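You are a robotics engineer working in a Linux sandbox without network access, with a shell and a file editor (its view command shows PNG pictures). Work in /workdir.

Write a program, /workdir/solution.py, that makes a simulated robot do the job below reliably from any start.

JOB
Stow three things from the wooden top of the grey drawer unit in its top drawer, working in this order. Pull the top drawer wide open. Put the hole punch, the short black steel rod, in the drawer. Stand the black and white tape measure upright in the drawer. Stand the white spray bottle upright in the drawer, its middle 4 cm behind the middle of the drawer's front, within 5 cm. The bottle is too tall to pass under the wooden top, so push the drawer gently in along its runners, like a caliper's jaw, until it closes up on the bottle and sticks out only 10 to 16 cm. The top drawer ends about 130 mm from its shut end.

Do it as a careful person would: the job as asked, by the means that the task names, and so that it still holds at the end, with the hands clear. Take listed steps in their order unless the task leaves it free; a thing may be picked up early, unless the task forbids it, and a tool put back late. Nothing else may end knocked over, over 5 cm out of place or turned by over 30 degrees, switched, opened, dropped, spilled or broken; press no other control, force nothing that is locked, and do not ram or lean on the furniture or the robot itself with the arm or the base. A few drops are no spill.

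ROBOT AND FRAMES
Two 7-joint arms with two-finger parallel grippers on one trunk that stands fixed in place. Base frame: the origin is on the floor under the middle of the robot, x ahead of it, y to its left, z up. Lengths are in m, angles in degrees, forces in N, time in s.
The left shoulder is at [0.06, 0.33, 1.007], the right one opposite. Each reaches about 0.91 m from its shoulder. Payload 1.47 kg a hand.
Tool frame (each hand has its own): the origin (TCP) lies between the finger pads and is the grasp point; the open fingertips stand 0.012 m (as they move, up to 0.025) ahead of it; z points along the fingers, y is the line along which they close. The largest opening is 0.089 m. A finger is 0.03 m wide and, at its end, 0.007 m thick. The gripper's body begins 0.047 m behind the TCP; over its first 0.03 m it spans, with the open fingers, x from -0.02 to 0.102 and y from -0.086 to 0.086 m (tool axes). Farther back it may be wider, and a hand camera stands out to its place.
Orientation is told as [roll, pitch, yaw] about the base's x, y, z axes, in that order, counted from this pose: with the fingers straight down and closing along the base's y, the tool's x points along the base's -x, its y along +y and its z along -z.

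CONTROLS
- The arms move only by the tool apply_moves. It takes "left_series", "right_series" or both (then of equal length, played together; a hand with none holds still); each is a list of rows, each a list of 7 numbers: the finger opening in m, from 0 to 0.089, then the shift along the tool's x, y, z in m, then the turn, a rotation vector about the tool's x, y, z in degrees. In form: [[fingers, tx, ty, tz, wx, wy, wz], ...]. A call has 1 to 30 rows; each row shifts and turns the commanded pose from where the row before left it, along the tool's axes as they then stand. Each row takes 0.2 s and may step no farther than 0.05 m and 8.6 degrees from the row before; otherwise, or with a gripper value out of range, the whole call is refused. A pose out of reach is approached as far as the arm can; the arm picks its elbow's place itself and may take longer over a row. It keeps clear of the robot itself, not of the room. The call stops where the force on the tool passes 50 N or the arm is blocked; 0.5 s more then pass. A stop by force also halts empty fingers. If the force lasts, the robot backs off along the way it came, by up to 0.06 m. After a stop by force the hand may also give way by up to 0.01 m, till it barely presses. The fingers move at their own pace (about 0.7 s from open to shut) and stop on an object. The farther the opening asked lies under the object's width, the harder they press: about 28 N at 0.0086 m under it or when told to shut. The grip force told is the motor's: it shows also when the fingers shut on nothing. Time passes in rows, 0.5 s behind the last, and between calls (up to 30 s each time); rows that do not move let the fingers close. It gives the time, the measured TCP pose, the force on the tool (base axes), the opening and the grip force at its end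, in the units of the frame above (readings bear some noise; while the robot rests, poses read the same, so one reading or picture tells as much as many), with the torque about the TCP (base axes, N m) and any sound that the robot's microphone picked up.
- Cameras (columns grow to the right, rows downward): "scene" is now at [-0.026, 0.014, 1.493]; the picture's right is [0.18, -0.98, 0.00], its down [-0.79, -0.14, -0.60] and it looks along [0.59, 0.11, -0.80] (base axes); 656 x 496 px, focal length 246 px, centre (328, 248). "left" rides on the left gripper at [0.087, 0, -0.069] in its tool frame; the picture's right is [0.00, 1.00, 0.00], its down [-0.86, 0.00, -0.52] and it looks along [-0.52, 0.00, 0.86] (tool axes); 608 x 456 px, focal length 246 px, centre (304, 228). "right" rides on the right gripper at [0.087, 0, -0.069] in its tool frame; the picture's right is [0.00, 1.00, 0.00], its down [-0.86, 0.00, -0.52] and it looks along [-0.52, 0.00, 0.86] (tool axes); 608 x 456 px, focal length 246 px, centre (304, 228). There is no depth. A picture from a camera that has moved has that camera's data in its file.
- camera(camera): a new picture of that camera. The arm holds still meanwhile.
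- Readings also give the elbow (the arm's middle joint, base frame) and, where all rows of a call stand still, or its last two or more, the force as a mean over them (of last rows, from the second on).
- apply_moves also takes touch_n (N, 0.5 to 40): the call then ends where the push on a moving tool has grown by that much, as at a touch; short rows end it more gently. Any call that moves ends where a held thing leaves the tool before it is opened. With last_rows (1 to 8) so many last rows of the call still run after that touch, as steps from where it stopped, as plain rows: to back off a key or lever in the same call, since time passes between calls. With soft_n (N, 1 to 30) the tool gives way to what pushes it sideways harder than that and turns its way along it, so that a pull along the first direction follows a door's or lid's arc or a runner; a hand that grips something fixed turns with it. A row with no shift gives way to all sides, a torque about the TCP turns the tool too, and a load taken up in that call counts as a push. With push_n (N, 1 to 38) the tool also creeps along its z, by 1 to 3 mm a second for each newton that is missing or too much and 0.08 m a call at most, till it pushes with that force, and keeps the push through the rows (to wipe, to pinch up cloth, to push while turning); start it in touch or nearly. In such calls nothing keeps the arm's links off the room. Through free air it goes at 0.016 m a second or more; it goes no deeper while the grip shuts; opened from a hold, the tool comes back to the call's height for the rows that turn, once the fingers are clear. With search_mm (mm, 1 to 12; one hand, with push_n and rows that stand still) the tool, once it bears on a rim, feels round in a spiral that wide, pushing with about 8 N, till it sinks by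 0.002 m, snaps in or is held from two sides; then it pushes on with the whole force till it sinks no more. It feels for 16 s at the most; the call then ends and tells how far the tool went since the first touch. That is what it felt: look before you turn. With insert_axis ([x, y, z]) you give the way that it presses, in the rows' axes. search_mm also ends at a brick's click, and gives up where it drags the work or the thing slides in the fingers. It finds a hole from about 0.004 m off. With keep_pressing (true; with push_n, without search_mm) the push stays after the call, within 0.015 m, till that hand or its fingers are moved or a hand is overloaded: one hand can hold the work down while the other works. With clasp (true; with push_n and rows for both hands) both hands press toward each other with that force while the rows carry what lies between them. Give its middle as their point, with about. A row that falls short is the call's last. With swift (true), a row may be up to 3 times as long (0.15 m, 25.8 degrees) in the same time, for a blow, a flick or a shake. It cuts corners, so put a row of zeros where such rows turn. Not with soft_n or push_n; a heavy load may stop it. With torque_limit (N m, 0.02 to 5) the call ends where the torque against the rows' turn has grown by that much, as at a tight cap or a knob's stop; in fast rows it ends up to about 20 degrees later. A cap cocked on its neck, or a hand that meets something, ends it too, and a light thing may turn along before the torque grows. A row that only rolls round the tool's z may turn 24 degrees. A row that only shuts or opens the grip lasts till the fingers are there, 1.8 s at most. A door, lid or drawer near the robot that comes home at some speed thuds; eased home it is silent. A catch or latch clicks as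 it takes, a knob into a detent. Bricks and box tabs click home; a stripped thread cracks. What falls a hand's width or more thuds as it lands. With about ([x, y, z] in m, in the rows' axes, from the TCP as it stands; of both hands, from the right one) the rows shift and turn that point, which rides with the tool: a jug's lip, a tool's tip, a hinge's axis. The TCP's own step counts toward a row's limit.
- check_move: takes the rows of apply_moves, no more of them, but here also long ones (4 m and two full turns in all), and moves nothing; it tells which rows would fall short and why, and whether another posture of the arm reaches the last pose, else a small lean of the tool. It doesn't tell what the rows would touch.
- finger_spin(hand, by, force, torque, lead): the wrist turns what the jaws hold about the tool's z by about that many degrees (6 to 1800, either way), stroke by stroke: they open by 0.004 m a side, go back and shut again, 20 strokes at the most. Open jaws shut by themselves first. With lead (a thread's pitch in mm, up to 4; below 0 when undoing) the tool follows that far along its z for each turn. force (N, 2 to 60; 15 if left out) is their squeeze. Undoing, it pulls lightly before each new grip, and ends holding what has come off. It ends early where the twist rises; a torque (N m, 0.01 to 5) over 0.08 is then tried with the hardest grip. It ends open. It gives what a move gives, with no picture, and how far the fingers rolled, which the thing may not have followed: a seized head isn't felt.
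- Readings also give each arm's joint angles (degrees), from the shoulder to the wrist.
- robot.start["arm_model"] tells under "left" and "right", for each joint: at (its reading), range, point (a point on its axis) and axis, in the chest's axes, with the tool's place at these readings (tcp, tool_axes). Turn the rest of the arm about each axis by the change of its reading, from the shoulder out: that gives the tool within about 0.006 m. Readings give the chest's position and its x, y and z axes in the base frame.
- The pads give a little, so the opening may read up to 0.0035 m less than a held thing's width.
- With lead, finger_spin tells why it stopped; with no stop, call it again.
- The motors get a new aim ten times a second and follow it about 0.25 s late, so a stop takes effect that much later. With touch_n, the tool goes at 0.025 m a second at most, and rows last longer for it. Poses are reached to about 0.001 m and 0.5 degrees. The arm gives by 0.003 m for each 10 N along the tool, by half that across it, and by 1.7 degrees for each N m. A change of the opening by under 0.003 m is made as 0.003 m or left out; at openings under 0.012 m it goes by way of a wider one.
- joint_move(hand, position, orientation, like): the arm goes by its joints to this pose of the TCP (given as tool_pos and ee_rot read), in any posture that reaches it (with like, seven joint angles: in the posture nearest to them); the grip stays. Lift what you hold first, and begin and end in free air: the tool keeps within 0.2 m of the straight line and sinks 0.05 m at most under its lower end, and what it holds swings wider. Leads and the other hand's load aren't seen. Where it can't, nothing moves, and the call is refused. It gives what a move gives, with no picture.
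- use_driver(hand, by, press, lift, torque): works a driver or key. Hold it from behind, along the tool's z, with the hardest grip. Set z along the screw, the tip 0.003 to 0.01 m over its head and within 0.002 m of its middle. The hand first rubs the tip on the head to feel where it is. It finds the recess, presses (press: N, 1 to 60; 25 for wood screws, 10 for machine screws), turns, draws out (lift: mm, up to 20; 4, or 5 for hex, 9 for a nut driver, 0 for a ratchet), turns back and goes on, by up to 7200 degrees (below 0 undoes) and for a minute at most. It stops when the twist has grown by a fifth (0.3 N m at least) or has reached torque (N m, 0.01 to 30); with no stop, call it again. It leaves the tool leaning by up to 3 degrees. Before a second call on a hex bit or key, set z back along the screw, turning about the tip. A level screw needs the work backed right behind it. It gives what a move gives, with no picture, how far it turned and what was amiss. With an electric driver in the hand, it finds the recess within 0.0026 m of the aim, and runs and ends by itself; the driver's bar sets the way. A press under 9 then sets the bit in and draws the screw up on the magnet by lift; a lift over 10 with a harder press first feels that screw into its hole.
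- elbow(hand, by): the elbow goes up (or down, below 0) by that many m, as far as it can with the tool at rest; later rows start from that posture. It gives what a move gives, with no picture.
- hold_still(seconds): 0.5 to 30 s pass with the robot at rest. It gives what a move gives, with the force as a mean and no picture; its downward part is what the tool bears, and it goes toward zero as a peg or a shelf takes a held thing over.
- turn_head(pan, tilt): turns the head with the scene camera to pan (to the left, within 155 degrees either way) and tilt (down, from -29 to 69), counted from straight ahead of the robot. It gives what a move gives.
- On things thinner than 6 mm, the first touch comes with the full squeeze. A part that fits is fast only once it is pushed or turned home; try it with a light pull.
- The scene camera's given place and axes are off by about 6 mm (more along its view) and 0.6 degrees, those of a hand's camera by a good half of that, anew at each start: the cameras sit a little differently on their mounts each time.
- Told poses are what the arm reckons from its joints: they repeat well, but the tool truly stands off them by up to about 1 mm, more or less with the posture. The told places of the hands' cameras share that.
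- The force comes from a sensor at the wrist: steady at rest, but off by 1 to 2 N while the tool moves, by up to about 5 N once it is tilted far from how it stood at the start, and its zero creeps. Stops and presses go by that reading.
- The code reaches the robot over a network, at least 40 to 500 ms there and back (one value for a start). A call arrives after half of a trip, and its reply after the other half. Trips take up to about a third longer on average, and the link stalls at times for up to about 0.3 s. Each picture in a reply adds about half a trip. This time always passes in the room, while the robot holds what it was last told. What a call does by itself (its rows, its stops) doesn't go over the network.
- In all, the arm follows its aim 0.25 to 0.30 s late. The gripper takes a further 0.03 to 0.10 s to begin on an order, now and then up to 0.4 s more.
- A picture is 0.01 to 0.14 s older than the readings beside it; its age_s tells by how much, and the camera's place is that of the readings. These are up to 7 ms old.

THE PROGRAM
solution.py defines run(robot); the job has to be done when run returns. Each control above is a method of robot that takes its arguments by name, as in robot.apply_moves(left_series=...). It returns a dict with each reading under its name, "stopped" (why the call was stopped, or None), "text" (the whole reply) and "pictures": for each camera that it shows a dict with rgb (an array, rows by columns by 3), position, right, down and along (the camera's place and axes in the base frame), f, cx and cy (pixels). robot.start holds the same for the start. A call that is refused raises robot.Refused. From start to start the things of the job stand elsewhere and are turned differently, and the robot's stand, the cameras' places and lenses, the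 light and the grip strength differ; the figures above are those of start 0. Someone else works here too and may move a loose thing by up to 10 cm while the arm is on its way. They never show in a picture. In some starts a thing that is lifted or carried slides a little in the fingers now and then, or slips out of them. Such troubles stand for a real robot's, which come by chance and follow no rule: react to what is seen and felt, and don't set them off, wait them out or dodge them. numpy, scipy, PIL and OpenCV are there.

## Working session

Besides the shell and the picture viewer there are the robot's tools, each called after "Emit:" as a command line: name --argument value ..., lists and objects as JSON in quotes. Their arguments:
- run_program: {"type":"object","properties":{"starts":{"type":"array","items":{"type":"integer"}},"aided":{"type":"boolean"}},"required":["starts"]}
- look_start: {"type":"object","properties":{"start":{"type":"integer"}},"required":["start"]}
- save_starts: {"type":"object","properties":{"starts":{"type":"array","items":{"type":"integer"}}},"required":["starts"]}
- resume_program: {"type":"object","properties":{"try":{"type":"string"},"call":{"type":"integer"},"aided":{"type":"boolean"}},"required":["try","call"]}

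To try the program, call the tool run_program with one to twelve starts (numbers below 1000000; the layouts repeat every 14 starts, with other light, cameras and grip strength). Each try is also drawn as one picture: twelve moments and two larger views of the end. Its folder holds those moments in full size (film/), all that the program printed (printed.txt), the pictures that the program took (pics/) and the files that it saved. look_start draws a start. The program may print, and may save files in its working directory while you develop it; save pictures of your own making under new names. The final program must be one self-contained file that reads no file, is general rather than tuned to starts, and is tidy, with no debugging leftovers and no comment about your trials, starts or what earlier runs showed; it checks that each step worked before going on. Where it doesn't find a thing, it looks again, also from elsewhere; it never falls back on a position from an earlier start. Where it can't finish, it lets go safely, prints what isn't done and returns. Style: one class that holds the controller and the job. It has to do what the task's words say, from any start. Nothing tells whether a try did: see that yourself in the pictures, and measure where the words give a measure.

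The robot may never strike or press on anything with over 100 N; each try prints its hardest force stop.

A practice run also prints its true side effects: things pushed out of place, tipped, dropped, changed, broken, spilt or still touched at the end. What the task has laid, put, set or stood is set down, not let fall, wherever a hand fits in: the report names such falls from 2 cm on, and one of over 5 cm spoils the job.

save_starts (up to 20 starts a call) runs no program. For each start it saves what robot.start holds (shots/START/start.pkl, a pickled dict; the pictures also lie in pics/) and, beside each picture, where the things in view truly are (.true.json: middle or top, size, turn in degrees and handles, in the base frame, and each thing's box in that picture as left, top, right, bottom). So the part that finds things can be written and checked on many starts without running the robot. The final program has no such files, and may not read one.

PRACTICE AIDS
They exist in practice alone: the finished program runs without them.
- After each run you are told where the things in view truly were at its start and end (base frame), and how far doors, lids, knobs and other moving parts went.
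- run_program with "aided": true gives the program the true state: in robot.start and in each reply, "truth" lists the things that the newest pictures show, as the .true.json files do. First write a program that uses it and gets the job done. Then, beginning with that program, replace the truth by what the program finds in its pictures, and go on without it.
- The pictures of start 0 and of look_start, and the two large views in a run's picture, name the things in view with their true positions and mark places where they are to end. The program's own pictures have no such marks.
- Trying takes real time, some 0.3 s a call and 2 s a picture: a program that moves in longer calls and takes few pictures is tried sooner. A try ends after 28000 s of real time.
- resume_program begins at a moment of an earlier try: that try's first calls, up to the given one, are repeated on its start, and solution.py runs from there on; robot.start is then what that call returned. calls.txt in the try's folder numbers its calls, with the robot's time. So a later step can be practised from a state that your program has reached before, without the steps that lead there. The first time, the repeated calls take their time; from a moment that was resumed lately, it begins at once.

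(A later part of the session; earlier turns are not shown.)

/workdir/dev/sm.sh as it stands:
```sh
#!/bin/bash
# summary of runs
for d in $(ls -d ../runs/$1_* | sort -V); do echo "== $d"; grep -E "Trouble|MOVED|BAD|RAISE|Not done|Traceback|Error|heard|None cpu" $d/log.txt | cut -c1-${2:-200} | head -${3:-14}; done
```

Emit:
run_program --starts '[44,58,72,47,53,62]' --aided true

```text
start 44: the program ran to its end; ended at 345 s after 189 calls; force stops 0; side effects: none; picture: runs/043_start44/film.png
truly, at the start (base frame, m): top drawer middle [0.775, 0.0, 0.779], slid to 0.0 (shut 0.0, open 0.475); hole punch middle [0.648, -0.003, 0.901], turned 180.0 degrees; tape measure middle [0.792, -0.072, 0.928], turned 158.0 degrees; spray bottle middle [0.716, 0.136, 1.03], turned -93.0 degrees
truly, at the end (base frame, m): top drawer middle [0.65, 0.0, 0.779], slid to 0.1251 (shut 0.0, open 0.475); spray bottle middle [0.512, -0.005, 0.895], turned 86.0 degrees
truly, parts that move: top drawer slides from 0 (shut) to 475 (open) mm: 0 at the start, 0 to 394.5 on the way, 125.1 at the end; second drawer slides from 0 (shut) to 475 (open) mm: 0 at the start, 0 to 0 on the way, 0 at the end; third drawer slides from 0 (shut) to 475 (open) mm: 0 at the start, 0 to 0 on the way, 0 at the end; spray bottle trigger turns from 0 (shut) to 20 (open) degrees: -0 at the start, -0 to -0 on the way, -0 at the end
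The job is done.

start 58: the program ran to its end; ended at 329 s after 188 calls; force stops 0; side effects: none; picture: runs/043_start58/film.png
truly, at the start (base frame, m): top drawer middle [0.775, 0.0, 0.779], slid to 0.0 (shut 0.0, open 0.475); hole punch middle [0.648, -0.003, 0.901], turned 180.0 degrees; tape measure middle [0.792, -0.072, 0.928], turned 158.0 degrees; spray bottle middle [0.716, 0.136, 1.03], turned -93.0 degrees; spray bottle trigger middle [0.718, 0.173, 1.12], turned to -0.0 degrees (shut 0.0, open 20.0)
truly, at the end (base frame, m): top drawer middle [0.651, 0.0, 0.779], slid to 0.1245 (shut 0.0, open 0.475); spray bottle middle [0.513, -0.002, 0.895], turned 88.0 degrees
truly, parts that move: top drawer slides from 0 (shut) to 475 (open) mm: 0 at the start, 0 to 394 on the way, 124.5 at the end; spray bottle trigger turns from 0 (shut) to 20 (open) degrees: -0 at the start, -0 to -0 on the way, -0 at the end; second drawer slides from 0 (shut) to 475 (open) mm: 0 at the start, 0 to 0 on the way, 0 at the end; third drawer slides from 0 (shut) to 475 (open) mm: 0 at the start, 0 to 0 on the way, 0 at the end
The job is done.

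start 72: the program ran to its end; ended at 302 s after 184 calls; force stops 0; side effects: none; picture: runs/043_start72/film.png
truly, at the start (base frame, m): top drawer middle [0.775, 0.0, 0.779], slid to 0.0 (shut 0.0, open 0.475); hole punch middle [0.648, -0.003, 0.901], turned 180.0 degrees; tape measure middle [0.792, -0.072, 0.928], turned 158.0 degrees; spray bottle middle [0.716, 0.136, 1.03], turned -93.0 degrees; spray bottle trigger middle [0.718, 0.173, 1.12], turned to -0.0 degrees (shut 0.0, open 20.0)
truly, at the end (base frame, m): top drawer middle [0.651, 0.0, 0.779], slid to 0.1238 (shut 0.0, open 0.475); spray bottle middle [0.513, -0.001, 0.895], turned 88.0 degrees
truly, parts that move: top drawer slides from 0 (shut) to 475 (open) mm: 0 at the start, 0 to 394.9 on the way, 123.8 at the end; spray bottle trigger turns from 0 (shut) to 20 (open) degrees: -0 at the start, -0 to -0 on the way, -0 at the end; second drawer slides from 0 (shut) to 475 (open) mm: 0 at the start, 0 to 0 on the way, 0 at the end; third drawer slides from 0 (shut) to 475 (open) mm: 0 at the start, 0 to 0 on the way, 0 at the end
The job is done.

start 47: the program ran to its end; ended at 379 s after 235 calls; force stops 0; side effects: none; picture: runs/043_start47/film.png
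truly, at the start (base frame, m): top drawer middle [0.725, -0.05, 0.779], slid to 0.0 (shut 0.0, open 0.475); hole punch middle [0.598, -0.053, 0.901], turned 180.0 degrees; tape measure middle [0.739, -0.131, 0.928], turned 1.0 degrees; spray bottle middle [0.634, 0.177, 1.03], turned 66.0 degrees; spray bottle trigger middle [0.619, 0.144, 1.12], turned to -0.0 degrees (shut 0.0, open 20.0)
truly, at the end (base frame, m): top drawer middle [0.6, -0.05, 0.779], slid to 0.125 (shut 0.0, open 0.475); spray bottle middle [0.463, -0.045, 0.895], turned -90.0 degrees
truly, parts that move: top drawer slides from 0 (shut) to 475 (open) mm: 0 at the start, 0 to 343.2 on the way, 125 at the end; spray bottle trigger turns from 0 (shut) to 20 (open) degrees: -0 at the start, -0 to -0 on the way, -0 at the end; second drawer slides from 0 (shut) to 475 (open) mm: 0 at the start, 0 to 0 on the way, 0 at the end; third drawer slides from 0 (shut) to 475 (open) mm: 0 at the start, 0 to 0 on the way, 0 at the end
Trouble: the spray bottle slid in the jaws.
Trouble: the left hand did not arrive: stopped in row 4 (left hand): the held thing left the tool.
The job is done.

start 53: the program ran to its end; ended at 353 s after 214 calls; force stops 0; side effects: none; picture: runs/043_start53/film.png
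truly, at the start (base frame, m): top drawer middle [0.725, -0.05, 0.779], slid to 0.0 (shut 0.0, open 0.475); hole punch middle [0.598, -0.053, 0.901], turned 180.0 degrees; tape measure middle [0.803, 0.131, 0.928], turned 70.0 degrees; spray bottle middle [0.601, 0.061, 1.03], turned 12.0 degrees; spray bottle trigger middle [0.565, 0.053, 1.12], turned to -0.0 degrees (shut 0.0, open 20.0)
truly, at the end (base frame, m): top drawer middle [0.601, -0.05, 0.779], slid to 0.124 (shut 0.0, open 0.475); spray bottle middle [0.463, -0.05, 0.895], turned 90.0 degrees; spray bottle trigger middle [0.462, -0.086, 0.986], turned to -0.0 degrees (shut 0.0, open 20.0)
truly, parts that move: top drawer slides from 0 (shut) to 475 (open) mm: 0 at the start, 0 to 345.9 on the way, 124 at the end; spray bottle trigger turns from 0 (shut) to 20 (open) degrees: -0 at the start, -0 to -0 on the way, -0 at the end; second drawer slides from 0 (shut) to 475 (open) mm: 0 at the start, 0 to 0 on the way, 0 at the end; third drawer slides from 0 (shut) to 475 (open) mm: 0 at the start, 0 to 0 on the way, 0 at the end
The job is done.

start 62: the program ran to its end; ended at 408 s after 236 calls; force stops 0; side effects: none; picture: runs/043_start62/film.png
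truly, at the start (base frame, m): top drawer middle [0.775, -0.05, 0.779], slid to 0.0 (shut 0.0, open 0.475); hole punch middle [0.648, -0.053, 0.901], turned 180.0 degrees; tape measure middle [0.77, -0.068, 0.928], turned 19.0 degrees; spray bottle middle [0.677, 0.182, 1.03], turned 158.0 degrees; spray bottle trigger middle [0.711, 0.168, 1.12], turned to -0.0 degrees (shut 0.0, open 20.0)
truly, at the end (base frame, m): top drawer middle [0.651, -0.05, 0.779], slid to 0.1238 (shut 0.0, open 0.475); tape measure middle [0.621, 0.078, 0.794], turned 30.0 degrees; spray bottle middle [0.513, -0.056, 0.895], turned 89.0 degrees; spray bottle trigger middle [0.512, -0.092, 0.986], turned to -0.0 degrees (shut 0.0, open 20.0)
truly, parts that move: top drawer slides from 0 (shut) to 475 (open) mm: 0 at the start, 0 to 395 on the way, 123.8 at the end; spray bottle trigger turns from 0 (shut) to 20 (open) degrees: -0 at the start, -0 to -0 on the way, -0 at the end; second drawer slides from 0 (shut) to 475 (open) mm: 0 at the start, 0 to 0 on the way, 0 at the end; third drawer slides from 0 (shut) to 475 (open) mm: 0 at the start, 0 to 0 on the way, 0 at the end
Trouble: the spray bottle slid in the jaws.
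Trouble: the left hand did not arrive: stopped in row 3 (left hand): the held thing left the tool.
Trouble: the left hand did not arrive: stopped in row 18 (left hand): the held thing left the tool.
The job is done.
```

```bash
cd /workdir/dev; ./sm.sh 043; for s in 44 58 72 47 53 62; do echo "== $s"; grep -c "apply_moves" ../runs/043_start$s/calls.txt; grep -n -i -E "touch" ../runs/043_start$s/log.txt | cut -c1-160 | head -20; done; cat aid.py
```

```text
== ../runs/043_start44
MOVED 166.4 tape measure (0.792, -0.072, 0.928, 158.0, 1) -> (0.793, -0.071, 0.929, 148.0, 0)
== ../runs/043_start47
MOVED 220.9 spray bottle (0.634, 0.177, 1.03, 66.0, 0) -> (0.633, 0.178, 1.03, 46.0, 0)
LOAD 36 spray@[0.152, 0.234, 0.003] e[6, 5, 3] -0° tilt0 up1.0 seen tilt 1.8 sc 573.4 ag 0.90 mv 22 nominal [2, 2, 25] -0° tilt0 up1.0 BAD
Trouble: the spray bottle slid in the jaws.
  273.0 l n6  [-0.0709, 0.0087, 0.2274] F [1.1, 0.1, 0.2] M [0.01, 0.16, -0.09] w 0.0 q [32, -7, 3, 108, 27, 63, -62] st 0.0 stopped in row 4 (left hand): the held thing left the tool heard: thud
Trouble: the left hand did not arrive: stopped in row 4 (left hand): the held thing left the tool.
== ../runs/043_start53
MOVED 101.4 hole punch (0.598, -0.053, 0.901, 180.0, 88) -> (0.602, -0.053, 0.901, 179.0, 88)
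PLAN tape measure None cpu 8.6
== ../runs/043_start58
MOVED 157.4 tape measure (0.792, -0.072, 0.928, 158.0, 1) -> (0.793, -0.069, 0.928, 166.0, 0)
== ../runs/043_start62
LOAD 36 spray@[0.135, 0.236, 0.005] e[0, 1, 5] 0° tilt0 up1.0 seen tilt 0.1 sc 347.0 ag 0.86 mv 24 nominal [1, 1, 28] 0° tilt0 up1.0 BAD
Trouble: the spray bottle slid in the jaws.
Trouble: the left hand did not arrive: stopped in row 3 (left hand): the held thing left the tool.
  290.5 l n18  [-0.0685, 0.0066, 0.2854] F [-0.9, 0.3, 0.3] M [-0.03, -0.1, 0.08] w 0.0 q [30, 2, 2, 87, 26, 74, -61] st 0.0 stopped in row 18 (left hand): the held thing left the tool heard: thud
Trouble: the left hand did not arrive: stopped in row 18 (left hand): the held thing left the tool.
MOVED 291.9 spray bottle (0.469, -0.045, 0.897, 91.0, 3) -> (0.467, -0.05, 0.895, 92.0, 0)
== ../runs/043_start72
== 44
108
17:   47.9 r n13 {'touch_n': 3.0} [0.0053, -0.0003, -0.0964] F [1.5, 1.8, 1.4] M [0.0, 0.25, -0.33] w 0.07 q [64, 44, -12, 122, -122, 75, 82] st 2.6 stopped in 
28:   67.3 r n9 {'touch_n': 4} [-0.0729, 0.0797, -0.0359] F [0.1, -0.1, 0.1] M [0.02, 0.01, 0.0] w 0.0656 q [58, 27, -15, 99, 9, 54, -50] st 0.0 
32:   77.6 r n11 {'touch_n': 12} [-0.3512, 0.0798, -0.0358] F [4.3, -0.3, 1.3] M [-0.05, -0.19, 0.04] w 0.03 q [76, 1, -3, 134, 0, 43, -17] st 0.0 
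46:  109.0 r n12 {'touch_n': 3.0} [0.1075, 0.0016, 0.0274] F [1.2, 1.0, 0.2] M [-0.11, 0.15, 0.05] w 0.0416 q [24, 37, -1, 74, 22, 62, 101] st 0.0 stopped in ro
53:  123.5 r n15 {'touch_n': 2.5} [-0.1102, 0.1287, -0.1057] F [0.9, 1.3, -0.9] M [-0.1, 0.15, 0.04] w 0.0108 q [42, 29, 7, 114, 25, 23, 116] st 0.0 stopped in 
55:  130.0 r n22 {'touch_n': 3} [-0.1096, 0.1085, -0.0092] F [0.8, 1.0, -1.1] M [-0.09, 0.11, 0.03] w 0.0288 q [42, 16, 4, 115, 21, 35, 119] st 0.0 
70:  164.3 r n10 {'touch_n': 3.0} [0.2548, -0.0723, 0.0351] F [0.1, 0.0, 0.8] M [0.04, 0.09, -0.01] w 0.0768 q [41, 57, -29, 54, -12, 51, -112] st 0.8 
77:  178.2 r n15 {'touch_n': 2.5} [-0.1096, -0.1295, -0.0991] F [-0.8, -0.9, -1.3] M [0.19, 0.02, 0.1] w 0.032 q [88, 17, -44, 139, -47, 39, -49] st 0.0 stopped
79:  184.4 r n21 {'touch_n': 3} [-0.1373, -0.1021, -0.013] F [-0.5, -1.2, 1.3] M [0.22, 0.05, 0.1] w 0.0496 q [92, 1, -41, 136, -47, 59, -52] st 0.0 
108:  249.0 l n10 {'touch_n': 3.0} [0.1695, 0.1291, 0.1947] F [0.7, 0.8, 1.9] M [-0.25, 0.25, -0.05] w 0.076 q [56, 25, -31, 89, -59, 54, -81] st 0.0 
122:  272.4 l n14 {'touch_n': 2.5} [-0.1345, 0.0028, 0.0637] F [0.5, 1.1, -6.7] M [0.01, -0.09, 0.05] w 0.032 q [67, 43, -65, 99, 75, 123, 32] st 0.0 stopped in
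124:  277.7 l n8 {'touch_n': 2.5} [-0.2897, 0.0027, 0.0635] F [0.5, 2.0, -4.4] M [-0.05, -0.08, 0.1] w 0.032 q [113, 25, -93, 133, 69, 108, 32] st 0.0 stopped i
126:  285.2 l n27 {'touch_n': 3} [-0.2218, 0.0599, 0.1034] F [0.4, 1.7, 0.7] M [-0.06, -0.01, 0.12] w 0.0496 q [91, 23, -85, 120, 60, 116, 31] st 0.0 
135:  314.3 l n10 {'touch_n': 4} [-0.3511, -0.1795, -0.0382] F [-0.2, -0.1, -0.1] M [0.01, -0.03, -0.02] w 0.0656 q [63, 18, 13, 112, -6, 49, -9] st 0.0 
141:  330.0 l n11 {'touch_n': 9} [-0.0812, -0.1798, -0.0381] F [-7.0, 2.6, 1.5] M [0.14, 0.06, 0.01] w 0.03 q [46, 41, 8, 75, -6, 63, -34] st 0.0 
== 58
107
17:   46.0 r n13 {'touch_n': 3.0} [0.0104, 0.0005, -0.0953] F [-0.7, -3.0, 0.1] M [-0.01, 0.09, 0.42] w 0.0699 q [64, 43, -11, 122, -122, 75, 82] st 2.5 stopped
28:   64.2 r n9 {'touch_n': 4} [-0.0728, 0.0802, -0.0368] F [-0.2, -0.1, 0.0] M [0.02, -0.03, 0.0] w 0.066 q [59, 27, -16, 99, 9, 54, -51] st 0.0 
32:   74.4 r n12 {'touch_n': 12} [-0.351, 0.08, -0.037] F [4.5, 0.4, 0.7] M [-0.04, -0.07, 0.08] w 0.0299 q [77, 1, -4, 135, 0, 43, -16] st 0.0 
46:  104.3 r n12 {'touch_n': 3.0} [0.1101, -0.0035, 0.0279] F [0.2, 0.3, 1.0] M [-0.08, 0.03, 0.02] w 0.0416 q [26, 37, -4, 74, 24, 63, 99] st 0.0 stopped in ro
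53:  118.4 r n14 {'touch_n': 2.5} [-0.1101, 0.1303, -0.1055] F [0.6, 0.6, 0.2] M [-0.04, 0.05, 0.01] w 0.0108 q [44, 29, 4, 114, 28, 23, 114] st 0.0 stopped in 
55:  124.7 r n22 {'touch_n': 3} [-0.1102, 0.1093, -0.0095] F [0.5, 0.6, -0.2] M [-0.07, 0.07, 0.03] w 0.0288 q [45, 16, 1, 115, 22, 35, 119] st 0.0 
69:  155.7 r n10 {'touch_n': 3.0} [0.248, -0.0665, 0.0354] F [-0.3, -0.9, 0.3] M [0.11, -0.01, 0.11] w 0.0768 q [31, 44, -10, 72, -30, 35, -119] st 0.0 
76:  168.4 r n14 {'touch_n': 2.5} [-0.1102, -0.1302, -0.0996] F [-1.1, -1.4, -2.5] M [0.17, -0.09, 0.17] w 0.032 q [61, 13, -17, 138, -56, 44, -43] st 0.0 stopp
78:  174.8 r n22 {'touch_n': 3} [-0.1364, -0.1028, -0.0131] F [-0.8, -1.4, 0.0] M [0.16, -0.08, 0.14] w 0.0497 q [64, 0, -12, 136, -47, 59, -51] st 0.0 
107:  236.2 l n11 {'touch_n': 3.0} [0.1717, 0.1305, 0.1931] F [0.2, -0.1, -0.2] M [0.01, -0.01, 0.03] w 0.0759 q [57, 28, -32, 85, -56, 57, -82] st 0.0 
121:  258.0 l n15 {'touch_n': 2.5} [-0.1338, 0.0038, 0.0608] F [-0.6, -0.4, -5.0] M [0.0, -0.02, 0.0] w 0.032 q [68, 46, -68, 98, 77, 126, 31] st 0.0 stopped in
123:  263.1 l n7 {'touch_n': 2.5} [-0.2892, 0.0046, 0.0605] F [-0.5, -0.1, -5.0] M [-0.01, -0.06, 0.03] w 0.032 q [111, 31, -93, 132, 71, 113, 30] st 0.0 stoppe
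125:  270.4 l n27 {'touch_n': 3} [-0.2211, 0.0622, 0.1005] F [-0.3, -0.5, -0.4] M [0.0, 0.03, -0.01] w 0.0497 q [90, 29, -86, 120, 62, 121, 28] st 0.0 
134:  298.9 l n10 {'touch_n': 4} [-0.3504, -0.1794, -0.0384] F [0.2, -0.2, -0.1] M [0.03, 0.03, 0.01] w 0.0655 q [63, 18, 13, 112, -5, 49, -10] st 0.0 
140:  314.7 l n11 {'touch_n': 9} [-0.0817, -0.1799, -0.0381] F [-7.4, 0.8, 0.4] M [-0.03, -0.04, 0.13] w 0.0299 q [46, 42, 8, 75, -5, 63, -34] st 0.0 
== 72
102
17:   44.7 r n14 {'touch_n': 3.0} [0.0105, -0.0011, -0.0965] F [2.6, 0.3, 1.5] M [-0.02, 0.23, -0.08] w 0.0701 q [64, 44, -12, 121, -122, 75, 82] st 2.5 stopped
28:   61.8 r n10 {'touch_n': 4} [-0.0749, 0.0799, -0.038] F [-0.1, -0.1, 0.0] M [0.02, -0.01, -0.01] w 0.066 q [59, 27, -16, 99, 9, 54, -50] st 0.0 
32:   72.2 r n11 {'touch_n': 12} [-0.3517, 0.0795, -0.0383] F [4.7, -1.2, 2.1] M [-0.05, -0.12, 0.01] w 0.0301 q [77, 1, -4, 134, 0, 43, -16] st 0.0 
46:  102.6 r n12 {'touch_n': 3.0} [0.1107, -0.0034, 0.0275] F [0.2, 0.2, 1.6] M [-0.04, -0.06, -0.01] w 0.0425 q [25, 37, -3, 74, 23, 62, 100] st 0.0 stopped in
53:  116.2 r n15 {'touch_n': 2.5} [-0.111, 0.1303, -0.1058] F [0.1, -0.1, 1.1] M [-0.03, 0.01, -0.01] w 0.0109 q [44, 29, 5, 113, 26, 23, 115] st 0.0 stopped in
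55:  122.2 r n21 {'touch_n': 3} [-0.1107, 0.1096, -0.0094] F [0.1, 0.1, 0.6] M [-0.05, 0.0, -0.01] w 0.0288 q [43, 16, 3, 115, 22, 35, 119] st 0.0 
68:  146.7 l n10 {'touch_n': 3.0} [0.2544, -0.0728, 0.0355] F [-0.5, -0.4, -0.1] M [0.02, -0.09, 0.04] w 0.0769 q [20, 58, 16, 53, -25, 30, 15] st 0.8 
74:  159.4 l n15 {'touch_n': 2.5} [-0.1097, -0.1291, -0.099] F [-0.2, 0.0, -2.9] M [-0.01, -0.06, 0.0] w 0.0319 q [58, 27, -5, 117, -84, 22, 117] st 0.0 stopped
76:  165.6 l n22 {'touch_n': 3} [-0.1466, -0.1185, -0.0127] F [-0.3, -0.4, -0.4] M [0.03, -0.07, 0.03] w 0.0496 q [59, 11, -1, 126, -69, 27, 102] st 0.0 
102:  210.1 l n10 {'touch_n': 3.0} [0.1733, 0.1287, 0.1923] F [0.4, -0.3, 0.0] M [0.0, 0.03, 0.05] w 0.0756 q [56, 28, -31, 85, -57, 57, -82] st 0.0 
116:  231.6 l n15 {'touch_n': 2.5} [-0.1347, 0.005, 0.0598] F [-0.9, -0.9, -4.7] M [0.12, -0.15, -0.01] w 0.0319 q [67, 44, -66, 99, 75, 124, 31] st 0.0 stopped
118:  236.7 l n8 {'touch_n': 2.5} [-0.2899, 0.0048, 0.0599] F [-1.1, -1.2, -5.2] M [0.06, -0.09, -0.01] w 0.0319 q [111, 27, -92, 132, 70, 110, 30] st 0.0 stopp
120:  244.1 l n28 {'touch_n': 3} [-0.2199, 0.0633, 0.0997] F [-1.1, -0.8, -0.3] M [0.02, -0.02, 0.0] w 0.0496 q [89, 26, -84, 120, 61, 118, 29] st 0.0 
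129:  272.4 l n10 {'touch_n': 4} [-0.351, -0.1799, -0.0383] F [-0.2, 0.0, 0.0] M [-0.01, -0.02, -0.01] w 0.0657 q [63, 18, 13, 112, -5, 49, -10] st 0.0 
135:  288.1 l n12 {'touch_n': 9} [-0.0801, -0.1802, -0.0374] F [-7.0, 1.6, 1.3] M [0.03, 0.0, 0.18] w 0.0301 q [46, 41, 8, 75, -5, 63, -35] st 0.0 
== 47
129
16:   43.2 r n13 {'touch_n': 3.0} [0.0092, 0.0, -0.0958] F [-0.6, -0.3, 0.1] M [0.0, 0.02, 0.02] w 0.0699 q [55, 37, 0, 136, -124, 86, 85] st 2.5 stopped in row
27:   62.2 r n10 {'touch_n': 4} [-0.0735, 0.08, -0.0384] F [-0.1, 0.0, 0.4] M [-0.01, -0.01, 0.0] w 0.066 q [42, 14, 3, 117, -1, 47, -43] st 0.0 
31:   71.8 r n12 {'touch_n': 12} [-0.3004, 0.0796, -0.0385] F [4.0, -5.1, 0.9] M [-0.07, -0.04, 0.51] w 0.0299 q [54, -6, 16, 144, 2, 42, -21] st 0.0 
46:  101.8 r n12 {'touch_n': 3.0} [0.1078, -0.0028, 0.0231] F [-0.6, 0.0, 0.9] M [0.01, -0.04, 0.0] w 0.0421 q [20, 28, 8, 87, -4, 64, 116] st 0.0 stopped in ro
53:  115.1 r n14 {'touch_n': 2.5} [-0.1094, 0.1303, -0.1101] F [0.0, 0.4, 0.5] M [-0.03, -0.05, 0.01] w 0.0113 q [37, 25, 15, 116, -10, 39, 134] st 0.0 stopped 
55:  121.7 r n22 {'touch_n': 3} [-0.1099, 0.1303, -0.0107] F [-0.1, 0.2, 0.0] M [-0.04, -0.02, 0.01] w 0.0288 q [36, 15, 16, 112, -5, 53, 131] st 0.0 
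66:  143.3 r n10 {'touch_n': 3.0} [0.2545, -0.0765, 0.0356] F [-0.3, 0.0, 0.9] M [0.0, -0.03, -0.01] w 0.0764 q [33, 38, -22, 78, 10, 46, 12] st 0.0 
72:  157.2 r n14 {'touch_n': 2.5} [-0.1107, -0.1292, -0.0983] F [-0.2, 0.4, -1.8] M [-0.06, -0.03, -0.01] w 0.032 q [52, 2, -18, 146, -27, 41, 131] st 0.0 stopp
74:  163.6 r n22 {'touch_n': 3} [-0.1151, -0.1087, -0.0017] F [-0.1, 0.5, 0.5] M [-0.04, -0.03, 0.0] w 0.0497 q [53, -9, -14, 140, -23, 60, 128] st 0.0 
97:  218.4 l n10 {'touch_n': 3.0} [0.1401, 0.2241, 0.259] F [-0.2, 0.2, -0.2] M [-0.02, -0.06, -0.04] w 0.072 q [155, -29, -101, 79, -69, 97, -86] st 0.0 
104:  224.5 l n9 {'touch_n': 2.5} [0.1408, 0.2238, 0.284] F [0.1, -0.2, -7.4] M [-0.03, -0.01, 0.0] w 0.0239 q [158, -30, -101, 74, -70, 100, -89] st 0.0 stoppe
106:  230.5 l n21 {'touch_n': 3} [0.1145, 0.197, 0.364] F [0.1, 0.4, -0.4] M [-0.04, -0.04, -0.02] w 0.0416 q [175, -40, -87, 53, -94, 122, -96] st 0.6 
119:  260.7 l n11 {'touch_n': 3.0} [0.143, 0.2251, 0.2584] F [0.1, 0.1, -0.1] M [-0.01, -0.01, 0.0] w 0.0715 q [23, 14, 3, 74, -30, 81, 75] st 0.0 
128:  278.9 l n20 {'touch_n': 3} [-0.0711, 0.0389, 0.3186] F [0.8, 0.2, 0.4] M [0.0, 0.11, -0.07] w 0.0179 q [30, -8, 1, 93, 25, 78, -59] st 0.0 
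142:  310.6 l n10 {'touch_n': 3.0} [-0.0695, 0.0027, 0.1195] F [0.2, 0.1, -0.1] M [-0.03, 0.02, -0.01] w 0.0715 q [46, 8, 0, 98, 0, 72, -45] st 0.0 
148:  319.7 l n8 {'touch_n': 2.5} [-0.244, -0.001, 0.1202] F [0.4, -0.4, -6.2] M [-0.16, 0.03, 0.0] w 0.0239 q [60, -10, 3, 120, 0, 70, -26] st 0.0 stopped in r
150:  325.9 l n22 {'touch_n': 3} [-0.2439, -0.0009, 0.2195] F [0.5, 0.3, -0.1] M [-0.07, 0.07, 0.0] w 0.0416 q [59, -10, 4, 103, 0, 86, -26] st 0.0 
159:  351.5 l n9 {'touch_n': 4} [-0.2995, -0.1393, -0.0378] F [0.4, 0.4, 0.2] M [-0.08, 0.05, 0.0] w 0.0655 q [39, 24, 40, 110, -19, 52, 0] st 0.0 
164:  364.7 l n12 {'touch_n': 9} [-0.0798, -0.1392, -0.038] F [-5.6, 1.5, 1.5] M [0.07, 0.06, 0.06] w 0.0299 q [32, 41, 32, 83, -22, 63, -21] st 0.0 
== 53
120
16:   42.9 r n13 {'touch_n': 3.0} [0.0104, -0.0002, -0.095] F [-1.2, -0.3, -0.1] M [0.14, -0.19, 0.03] w 0.0699 q [64, 38, -9, 135, -122, 81, 88] st 2.5 stopped
27:   60.1 r n9 {'touch_n': 4} [-0.0745, 0.0809, -0.037] F [0.2, 0.0, -0.1] M [0.0, 0.03, 0.01] w 0.0657 q [55, 14, -10, 117, 3, 48, -47] st 0.0 
31:   68.7 r n11 {'touch_n': 12} [-0.3025, 0.0798, -0.0372] F [4.8, -1.1, 0.0] M [-0.02, 0.0, 0.04] w 0.03 q [67, -6, 3, 144, 0, 42, -19] st 0.0 
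45:   98.2 r n12 {'touch_n': 3.0} [0.1124, 0.0038, 0.0281] F [-0.2, 0.2, 0.6] M [-0.03, 0.01, 0.02] w 0.0422 q [15, 24, 7, 94, 19, 55, 98] st 0.0 stopped in row
53:  113.0 r n15 {'touch_n': 2.5} [-0.1099, 0.1305, -0.1053] F [0.0, -0.2, -0.1] M [0.1, -0.01, 0.02] w 0.0106 q [27, 20, 22, 130, 20, 15, 119] st 0.0 stopped i
55:  119.2 r n22 {'touch_n': 3} [-0.11, 0.1093, -0.009] F [0.0, -0.2, -0.5] M [0.06, -0.01, 0.01] w 0.0289 q [24, 4, 23, 131, 22, 31, 119] st 0.0 
69:  156.5 r n11 {'touch_n': 3.0} [0.1028, 0.1111, 0.2594] F [0.2, 0.0, -0.1] M [0.05, -0.01, 0.01] w 0.0714 q [36, 17, 5, 74, -17, 62, 34] st 0.0 
75:  166.1 r n8 {'touch_n': 2.5} [0.1324, -0.0727, 0.2592] F [1.0, -0.1, -6.1] M [0.03, 0.07, 0.0] w 0.0239 q [25, 3, -1, 93, -14, 56, 29] st 0.0 stopped in row
77:  172.6 r n20 {'touch_n': 3} [0.1025, -0.0723, 0.3506] F [0.5, 0.0, 0.0] M [0.05, 0.05, -0.01] w 0.0414 q [26, 2, 0, 79, -13, 71, 27] st 0.0 
90:  199.5 l n11 {'touch_n': 3.0} [0.312, 0.1804, 0.0294] F [0.3, -0.7, 0.6] M [0.12, 0.08, 0.06] w 0.0889 q [8, 43, 7, 73, -1, 33, -8] st 0.0 
96:  214.0 l n14 {'touch_n': 2.5} [-0.1086, -0.1305, -0.1045] F [0.3, -0.5, -1.6] M [0.08, 0.07, 0.06] w 0.0726 q [53, 31, 9, 111, -61, 29, 98] st 0.0 stopped i
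98:  220.0 l n21 {'touch_n': 3} [-0.1374, -0.1233, -0.0134] F [0.3, -0.6, 0.2] M [0.07, 0.05, 0.04] w 0.0882 q [51, 17, 15, 115, -49, 36, 87] st 0.0 
121:  274.2 r n11 {'touch_n': 3.0} [0.1371, -0.0735, 0.258] F [0.7, 0.0, 0.4] M [0.04, 0.11, 0.01] w 0.0714 q [31, 11, -9, 78, -5, 71, 22] st 0.0 
128:  288.4 r n15 {'touch_n': 2.5} [-0.0702, -0.005, 0.124] F [0.6, 0.5, -5.5] M [0.0, -0.03, 0.04] w 0.0239 q [33, -12, -3, 125, 19, 58, -69] st 0.0 stopped in
130:  293.6 r n7 {'touch_n': 2.5} [-0.2469, -0.0045, 0.124] F [0.1, 0.5, -6.1] M [-0.01, -0.06, 0.03] w 0.0239 q [38, -43, 7, 149, 22, 60, -53] st 0.1 stopped i
132:  299.8 r n22 {'touch_n': 3} [-0.247, -0.0255, 0.22] F [0.5, 0.1, -0.2] M [0.0, 0.05, 0.03] w 0.0414 q [37, -44, 4, 134, 18, 77, -51] st 0.0 
142:  327.6 r n10 {'touch_n': 4} [-0.3028, 0.1394, -0.0375] F [0.4, -0.1, 0.0] M [0.03, 0.06, 0.01] w 0.0661 q [52, 3, 21, 132, -1, 44, -15] st 0.0 
147:  340.6 r n12 {'touch_n': 9} [-0.0802, 0.1393, -0.0373] F [-6.8, -2.4, 2.6] M [-0.08, -0.03, -0.12] w 0.03 q [42, 21, 9, 107, -4, 51, -37] st 0.0 
== 62
130
15:   46.2 r n13 {'touch_n': 3.0} [0.0155, 0.0007, -0.0958] F [-1.5, -0.2, -0.3] M [-0.01, -0.11, 0.02] w 0.07 q [50, 38, -2, 130, -130, 81, 83] st 2.8 stopped 
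26:   66.2 r n10 {'touch_n': 4} [-0.0715, 0.0801, -0.0368] F [0.2, 0.1, -0.6] M [-0.02, 0.03, -0.01] w 0.066 q [35, 21, 6, 108, -3, 50, -46] st 0.0 
30:   77.4 r n12 {'touch_n': 12} [-0.3518, 0.0801, -0.0366] F [4.5, -3.5, 1.6] M [-0.07, -0.02, 0.17] w 0.03 q [49, -7, 21, 144, 3, 42, -21] st 0.0 
46:  114.0 l n12 {'touch_n': 3.0} [0.1105, 0.0025, 0.0287] F [-0.9, 0.1, 1.1] M [0.01, -0.1, 0.04] w 0.0425 q [33, 41, -9, 68, 26, 62, -70] st 0.0 stopped in ro
53:  128.2 l n14 {'touch_n': 2.5} [-0.1118, 0.1301, -0.105] F [-0.8, 0.0, 1.0] M [0.02, -0.07, 0.05] w 0.0107 q [34, 10, -4, 140, 45, 25, -99] st 0.0 stopped in
55:  134.4 l n21 {'touch_n': 3} [-0.1115, 0.1509, -0.008] F [-0.5, 0.1, 0.6] M [0.03, -0.07, 0.03] w 0.0288 q [32, -5, -7, 140, 28, 39, -85] st 0.0 
69:  165.7 r n11 {'touch_n': 3.0} [0.2299, -0.0195, 0.0351] F [0.4, -0.3, -0.4] M [0.06, 0.01, 0.04] w 0.0767 q [28, 40, -11, 77, 7, 32, 0] st 0.0 
75:  180.9 r n15 {'touch_n': 2.5} [-0.1903, 0.1273, -0.0995] F [0.6, -0.6, -2.7] M [0.09, 0.05, 0.05] w 0.032 q [68, 16, -18, 134, -76, 5, 97] st 0.0 stopped in
77:  187.5 r n21 {'touch_n': 3} [-0.2161, 0.112, -0.0068] F [0.3, -0.4, 0.0] M [0.06, 0.02, 0.03] w 0.0495 q [68, -4, -12, 144, -48, 17, 69] st 0.0 
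98:  236.0 l n10 {'touch_n': 3.0} [0.1286, 0.2386, 0.2588] F [-0.9, -0.1, 0.7] M [0.02, -0.06, 0.04] w 0.0715 q [24, 7, -14, 89, 10, 54, -16] st 0.0 
107:  249.3 l n21 {'touch_n': 3} [0.1011, 0.2508, 0.3955] F [-1.0, 0.2, 0.5] M [-0.01, -0.09, 0.03] w 0.018 q [20, 11, -14, 59, 10, 80, -15] st 0.5 
121:  280.2 l n10 {'touch_n': 3.0} [0.1272, 0.2412, 0.26] F [-0.7, 0.1, 0.9] M [0.0, -0.02, 0.03] w 0.0715 q [22, 6, -13, 89, 10, 54, -16] st 0.0 
130:  296.6 l n20 {'touch_n': 3} [-0.0688, 0.0372, 0.3769] F [-0.5, 0.5, 0.5] M [-0.03, -0.06, 0.05] w 0.018 q [27, 6, 0, 66, 26, 91, -57] st 0.0 
144:  330.8 l n10 {'touch_n': 3.0} [-0.0721, 0.0049, 0.1191] F [-0.8, -0.1, 0.2] M [0.01, -0.1, 0.01] w 0.072 q [46, 14, -4, 90, 0, 74, -45] st 0.0 
150:  342.6 l n9 {'touch_n': 2.5} [-0.2959, -0.0006, 0.1194] F [-0.6, -0.5, -5.7] M [-0.06, -0.17, 0.01] w 0.024 q [56, -11, 7, 121, 1, 69, -27] st 0.0 stopped 
152:  349.1 l n22 {'touch_n': 3} [-0.2962, 0.0002, 0.219] F [-0.5, -0.4, -0.1] M [0.06, -0.07, 0.01] w 0.0415 q [55, -11, 7, 104, 1, 85, -27] st 0.0 
161:  377.7 r n10 {'touch_n': 4} [-0.3513, 0.14, -0.0367] F [0.5, -0.6, -0.6] M [0.09, 0.07, -0.01] w 0.0655 q [50, 3, 22, 132, -2, 44, -15] st 0.0 
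167:  394.6 r n11 {'touch_n': 9} [-0.0803, 0.14, -0.0368] F [-5.5, -5.5, 4.0] M [-0.25, 0.35, -0.06] w 0.03 q [39, 28, 8, 97, -5, 55, -40] st 0.0 


import time,pickle,builtins,traceback
LOG=[]; OUT=open('log.txt','w')
def note(*a): builtins.print(*a,file=OUT,flush=True)
def print(*a): note(*a); builtins.print(*a)
class Logged(Stower):
    seen={}
    def truth(self): return {t['name']:t for t in self.state.get('truth',[])}
    def true_pose(self,t):
        n=t['name']; c=t['centre']
        if n==PUNCH: P=shift(c[0],c[1],c[2]-0.006)@turn('z',t['yaw']-90)
        elif n==TAPE: P=shift(c[0],c[1],c[2]-0.0335)@turn('z',t['yaw'])
        else: P=shift(c[0],c[1],c[2]-0.135)@turn('z',t['yaw'])@shift(0.0035)
        return inv(self.unit)@P
    tag='?'
    def call(self,control,**a):
        r=super().call(control,**a)
        if control=='apply_moves':
            h='left' if 'left_series' in a else 'right'; T=self.tool(h); tw=self.posture(h,T)
            note('  %5.1f %s n%d'%(r['t'],h[0],len(a[h+'_series'])),{k:v for k,v in a.items() if 'series' not in k} or '',np.round(T[:3,3],4).tolist(),'F',r[h+'_force'],'M',r[h+'_wrist_torque'],'w',r[h+'_gripper_width'],'q',[int(q) for q in r[h+'_joint angles']],'st %.1f'%tw[3],(r['stopped'] or '').replace('the force on the tool changed by as much as was asked','TOUCH').split(';')[0][:100],*[l for l in r['text'].split('\n') if l.startswith('heard')])
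        if control=='elbow': note('  ELBOW',a['hand'],r['t'],r[a['hand']+'_joint angles'],r[a['hand']+'_elbow'],r['stopped'])
        if control=='joint_move': note('  JM',a['hand'],r['t'],r[a['hand']+'_joint angles'],r['stopped'])
        if control=='camera':
            c=a['camera']
            LOG.append(dict(tag=self.tag,cam=c,n=len(LOG),pic={k:(cv2.imencode('.png',v)[1] if k=='rgb' else v) for k,v in r['pictures'][c].items()},truth=self.truth(),unit=self.unit.copy(),opening=self.opening,held=self.held,places=dict(self.places),state={k:v for k,v in self.state.items() if k not in('pictures','truth','text')}))
        for n,t in self.truth().items():
            if n in THINGS and self.opening>0.33 and abs(self.truth().get('top drawer',{'now':self.opening})['now']-self.opening)<0.004:
                o=self.seen.get(n); now=(*t['centre'],t['yaw'],t['tilt'])
                if o and not(self.held and self.held[0]==n) and (norm(np.subtract(o[:3],now[:3]))>0.004 or abs((o[3]-now[3]+180)%360-180)>6 or abs(o[4]-now[4])>4): note('MOVED',r.get('t'),n,o,'->',now)
                self.seen[n]=now
        return r
    def reachable(self,hand,path):
        try: r=self.robot.check_move(**{f"{hand}_series": self.rows(hand, path, 1.0, 180)})
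        except self.robot.Refused as e: note('   REFUSED',e); return False
        if 'fall short' in r['text']: note('   CHECK',len(path),r['text'][:150])
        return 'fall short' not in r['text']
    def plan_pick(self,name,spots):
        t=time.process_time(); p=super().plan_pick(name,spots)
        if not p: note('PLAN',name,None,'cpu %.1f'%(time.process_time()-t)); return p
        G=self.grasp_pose(name,p[1])
        note('PLAN',name,p[0],'z',np.round(G[:3,2],2).tolist(),'x',np.round(G[:3,0],2).tolist(),np.round(p[1]['pose'][:3,3],3).tolist(),p[1]['width'],'skew',p[1]['skew'],'cpu %.1f'%(time.process_time()-t))
        return p
    def err(self,n,P=None):
        P=self.places.get(n) if P is None else P; t=self.lasttruth.get(n)
        if P is None: return n[:5]+' NONE'+(' (MISSED)' if t else '')
        if not t: return n[:5]+' notruth'
        if n==BOTTLE and t['tilt']>12: return 'spray lean %.0f tilt%s centre e%s'%(lean_of(P),t['tilt'],np.round(1000*((self.unit@P@shift(-0.0035,0,0.135))[:3,3]-t['centre'])).astype(int).tolist())
        if n==TAPE and t['tilt']>12: return 'tape seen tilt %.0f%s true tilt%s z%.3f centre e%s'%(np.degrees(np.arccos(np.clip(P[2,2],-1,1))),'L' if abs(P[2,1])>0.9 else '',t['tilt'],t['centre'][2],np.round(1000*((self.unit@P@shift(0,0,0.0335))[:3,3]-t['centre'])).astype(int).tolist())
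        T=self.true_pose(t); d=(P[:3,3]-T[:3,3])*1000; y=np.degrees(np.arctan2(P[1,0],P[0,0])-np.arctan2(T[1,0],T[0,0])); m=360 if n==BOTTLE else 180; y=(y+m/2)%m-m/2
        return '%s@%s e%s %.0f° tilt%s up%.1f%s'%(n[:5],np.round(P[:3,3],3).tolist(),np.round(d).astype(int).tolist(),y,t['tilt'],P[2,2],' BAD' if norm(d)>15 or abs(y)>20 else '')
    def photo(self,c):
        v=super().photo(c); self.lasttruth.update(self.truth()); return v
    def refine(self,views,name,*a):
        r=super().refine(views,name,*a); self.last='sc %.1f ag %.2f mv %.0f'%(r[0],self.agreement(views,name,r[1]),1000*apart(r[1],a[0])[0]); self.lastpose=r[1]; return r
    def search(self,views,name):
        r=super().search(views,name); self.scores.append('%s %.0f'%(name[:4],r[0])); return r
    def find_unit(self):
        self.tag='UNIT'; self.lasttruth={}; super().find_unit(); hd=self.lasttruth.get('top drawer',{'handles':[[0,0,0]]})['handles'][0]
        self.true_unit=shift(hd[0]-0.0044,hd[1],0.895); note('UNIT',np.round((self.unit-self.true_unit)[:3,3]*1000,1).tolist())
    def pull_handle(self,hand):
        super().pull_handle(hand); note('UNIT',np.round((self.unit-self.true_unit)[:3,3]*1000,1).tolist())
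    def survey(self):
        self.tag='SURVEY'; self.lasttruth={}; self.scores=[]; t=time.process_time(); super().survey()
        note('SURVEY',len(LOG)-1,'open %.4f/%s'%(self.opening,self.lasttruth.get('top drawer',{}).get('now')),' | '.join(self.err(n) for n in THINGS),self.scores,'cpu %.1f'%(time.process_time()-t))
    def inspect(self,hand,name):
        self.tag='INSPECT'; self.lasttruth={}; b=self.places[name]
        try: super().inspect(hand,name)
        finally: note('INSPECT',len(LOG)-1,self.err(name,self.lastpose),self.last,'before',self.err(name,b).split(' e')[-1])
    def hanging(self,hand):
        self.tag='LOAD'; self.lasttruth={}; n,ih=self.held
        P=super().hanging(hand); note('LOAD',len(LOG)-1,self.err(n,P),'seen tilt %.1f'%np.degrees(np.arccos(min(1,P[2,2]))),self.last,'nominal',self.err(n,self.tool(hand)@ih).split(' e')[-1]); return P
    def study_tape(self):
        b=self.err(TAPE); self.tag='STUDY'; self.lasttruth={}; t=time.process_time(); n=len(LOG); super().study_tape(); P=self.places.get(TAPE,np.eye(4))
        note('STUDY',len(LOG)-1 if len(LOG)>n else 'NOVIEW',self.err(TAPE),'y%.1f'%P[2,1],TAPE in self.studied,'far:',b,'cpu %.1f'%(time.process_time()-t)); self.tag='SURVEY'
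    def plan_raising(self):
        p=super().plan_raising(); note('RAISE',p and (p[0],np.round(p[1]['pose'][:3,2],2).tolist(),p[3]),'lean',lean_of(self.places[BOTTLE])); return p
def run(robot):
    try: Logged(robot).work()
    except Exception: print(traceback.format_exc()[-900:])
    finally: pickle.dump(LOG,open('log.pkl','wb'))
```

View /workdir/dev/ver.png

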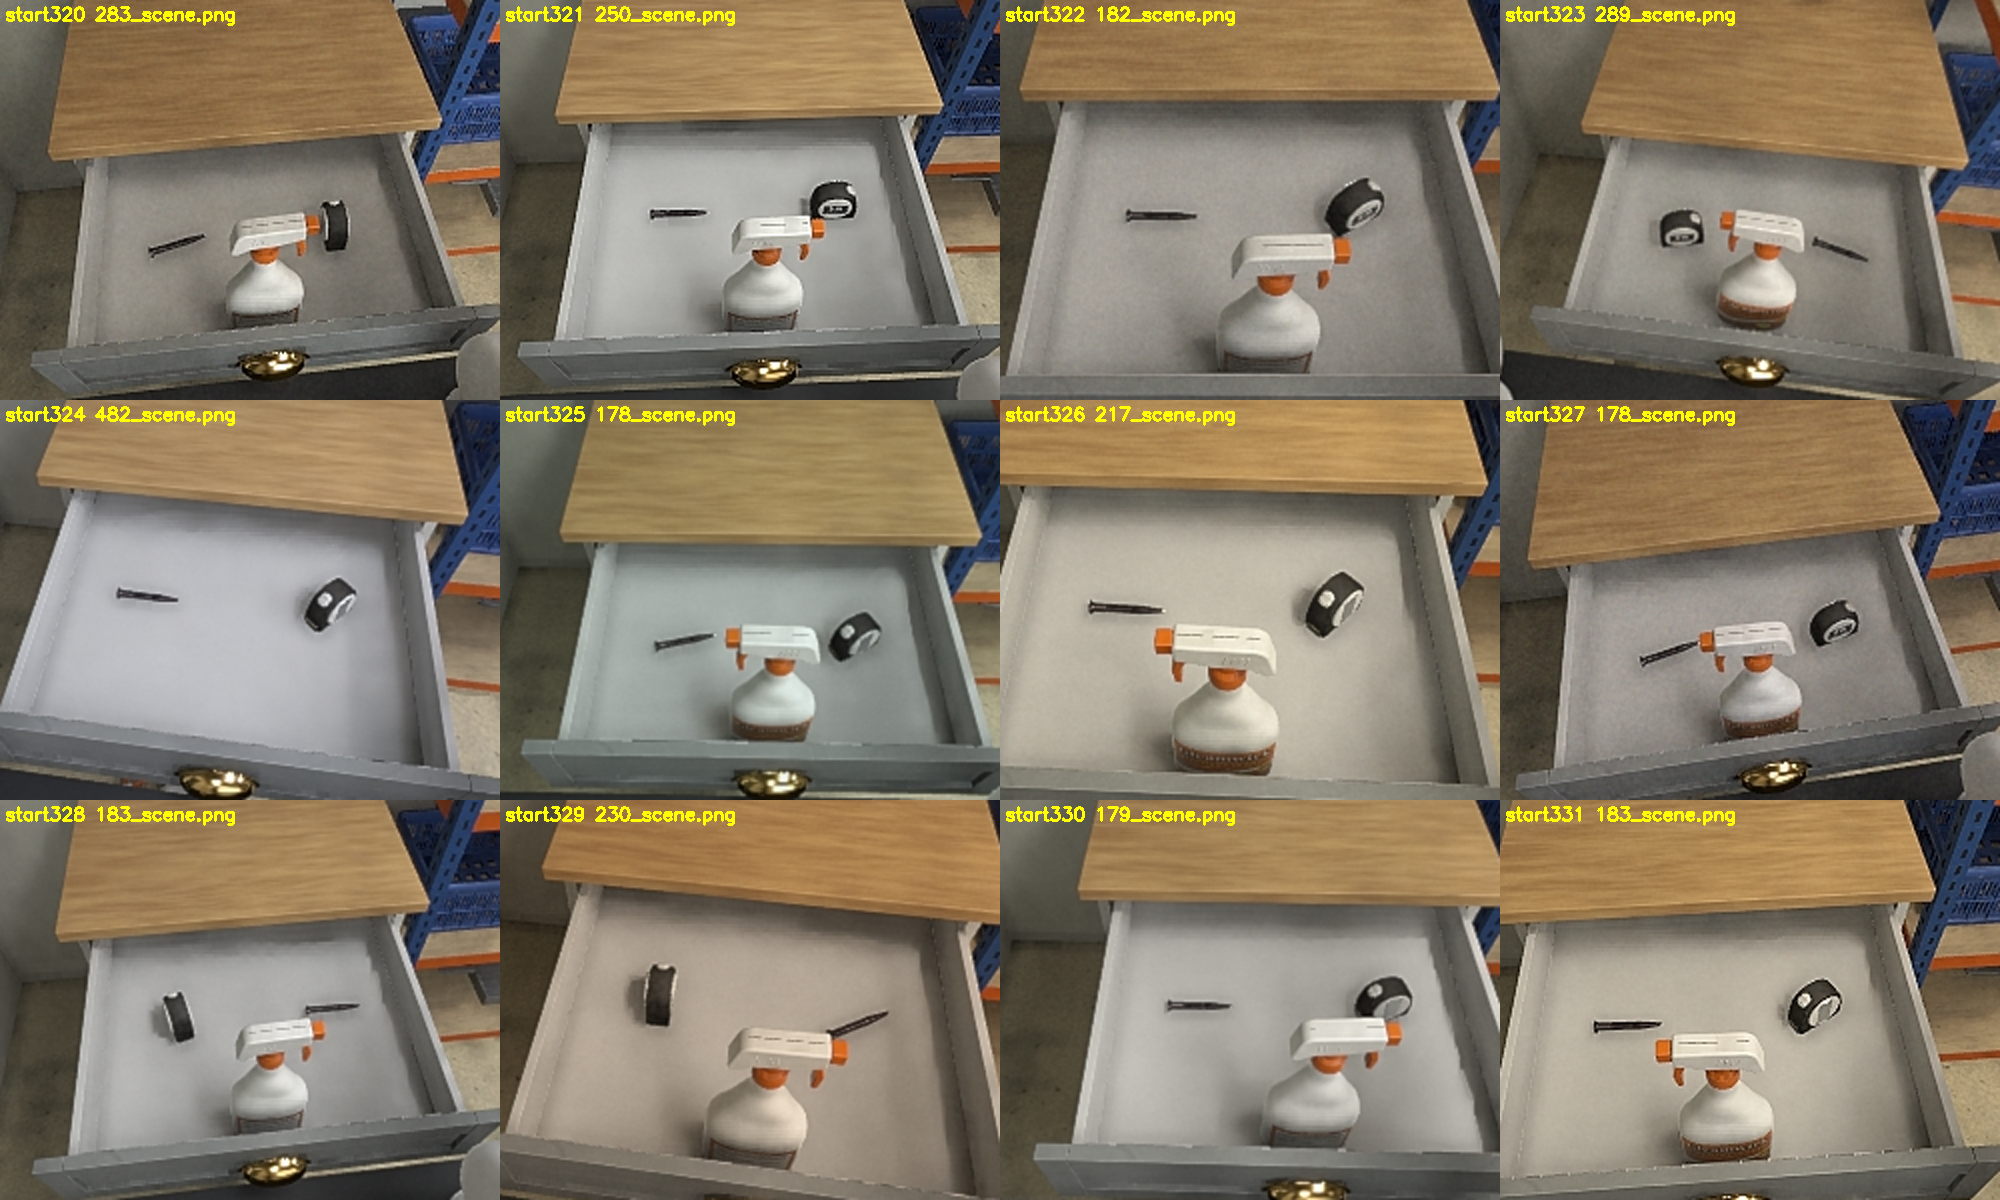

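```bash
cd /workdir/dev; cp stow.py stow_v10.py; cp stow.py ../solution.py; cmp stow.py ../solution.py && echo same; python -m pyflakes ../solution.py 2>&1 | head; awk 'length>120' ../solution.py | wc -l; grep -n -E "open\(|truth|pickle|start [0-9]|trial[s ]" ../solution.py | head
```

```text
same
python3.13: No module named pyflakes
0
113:            trial = move(state, sign * size)
```

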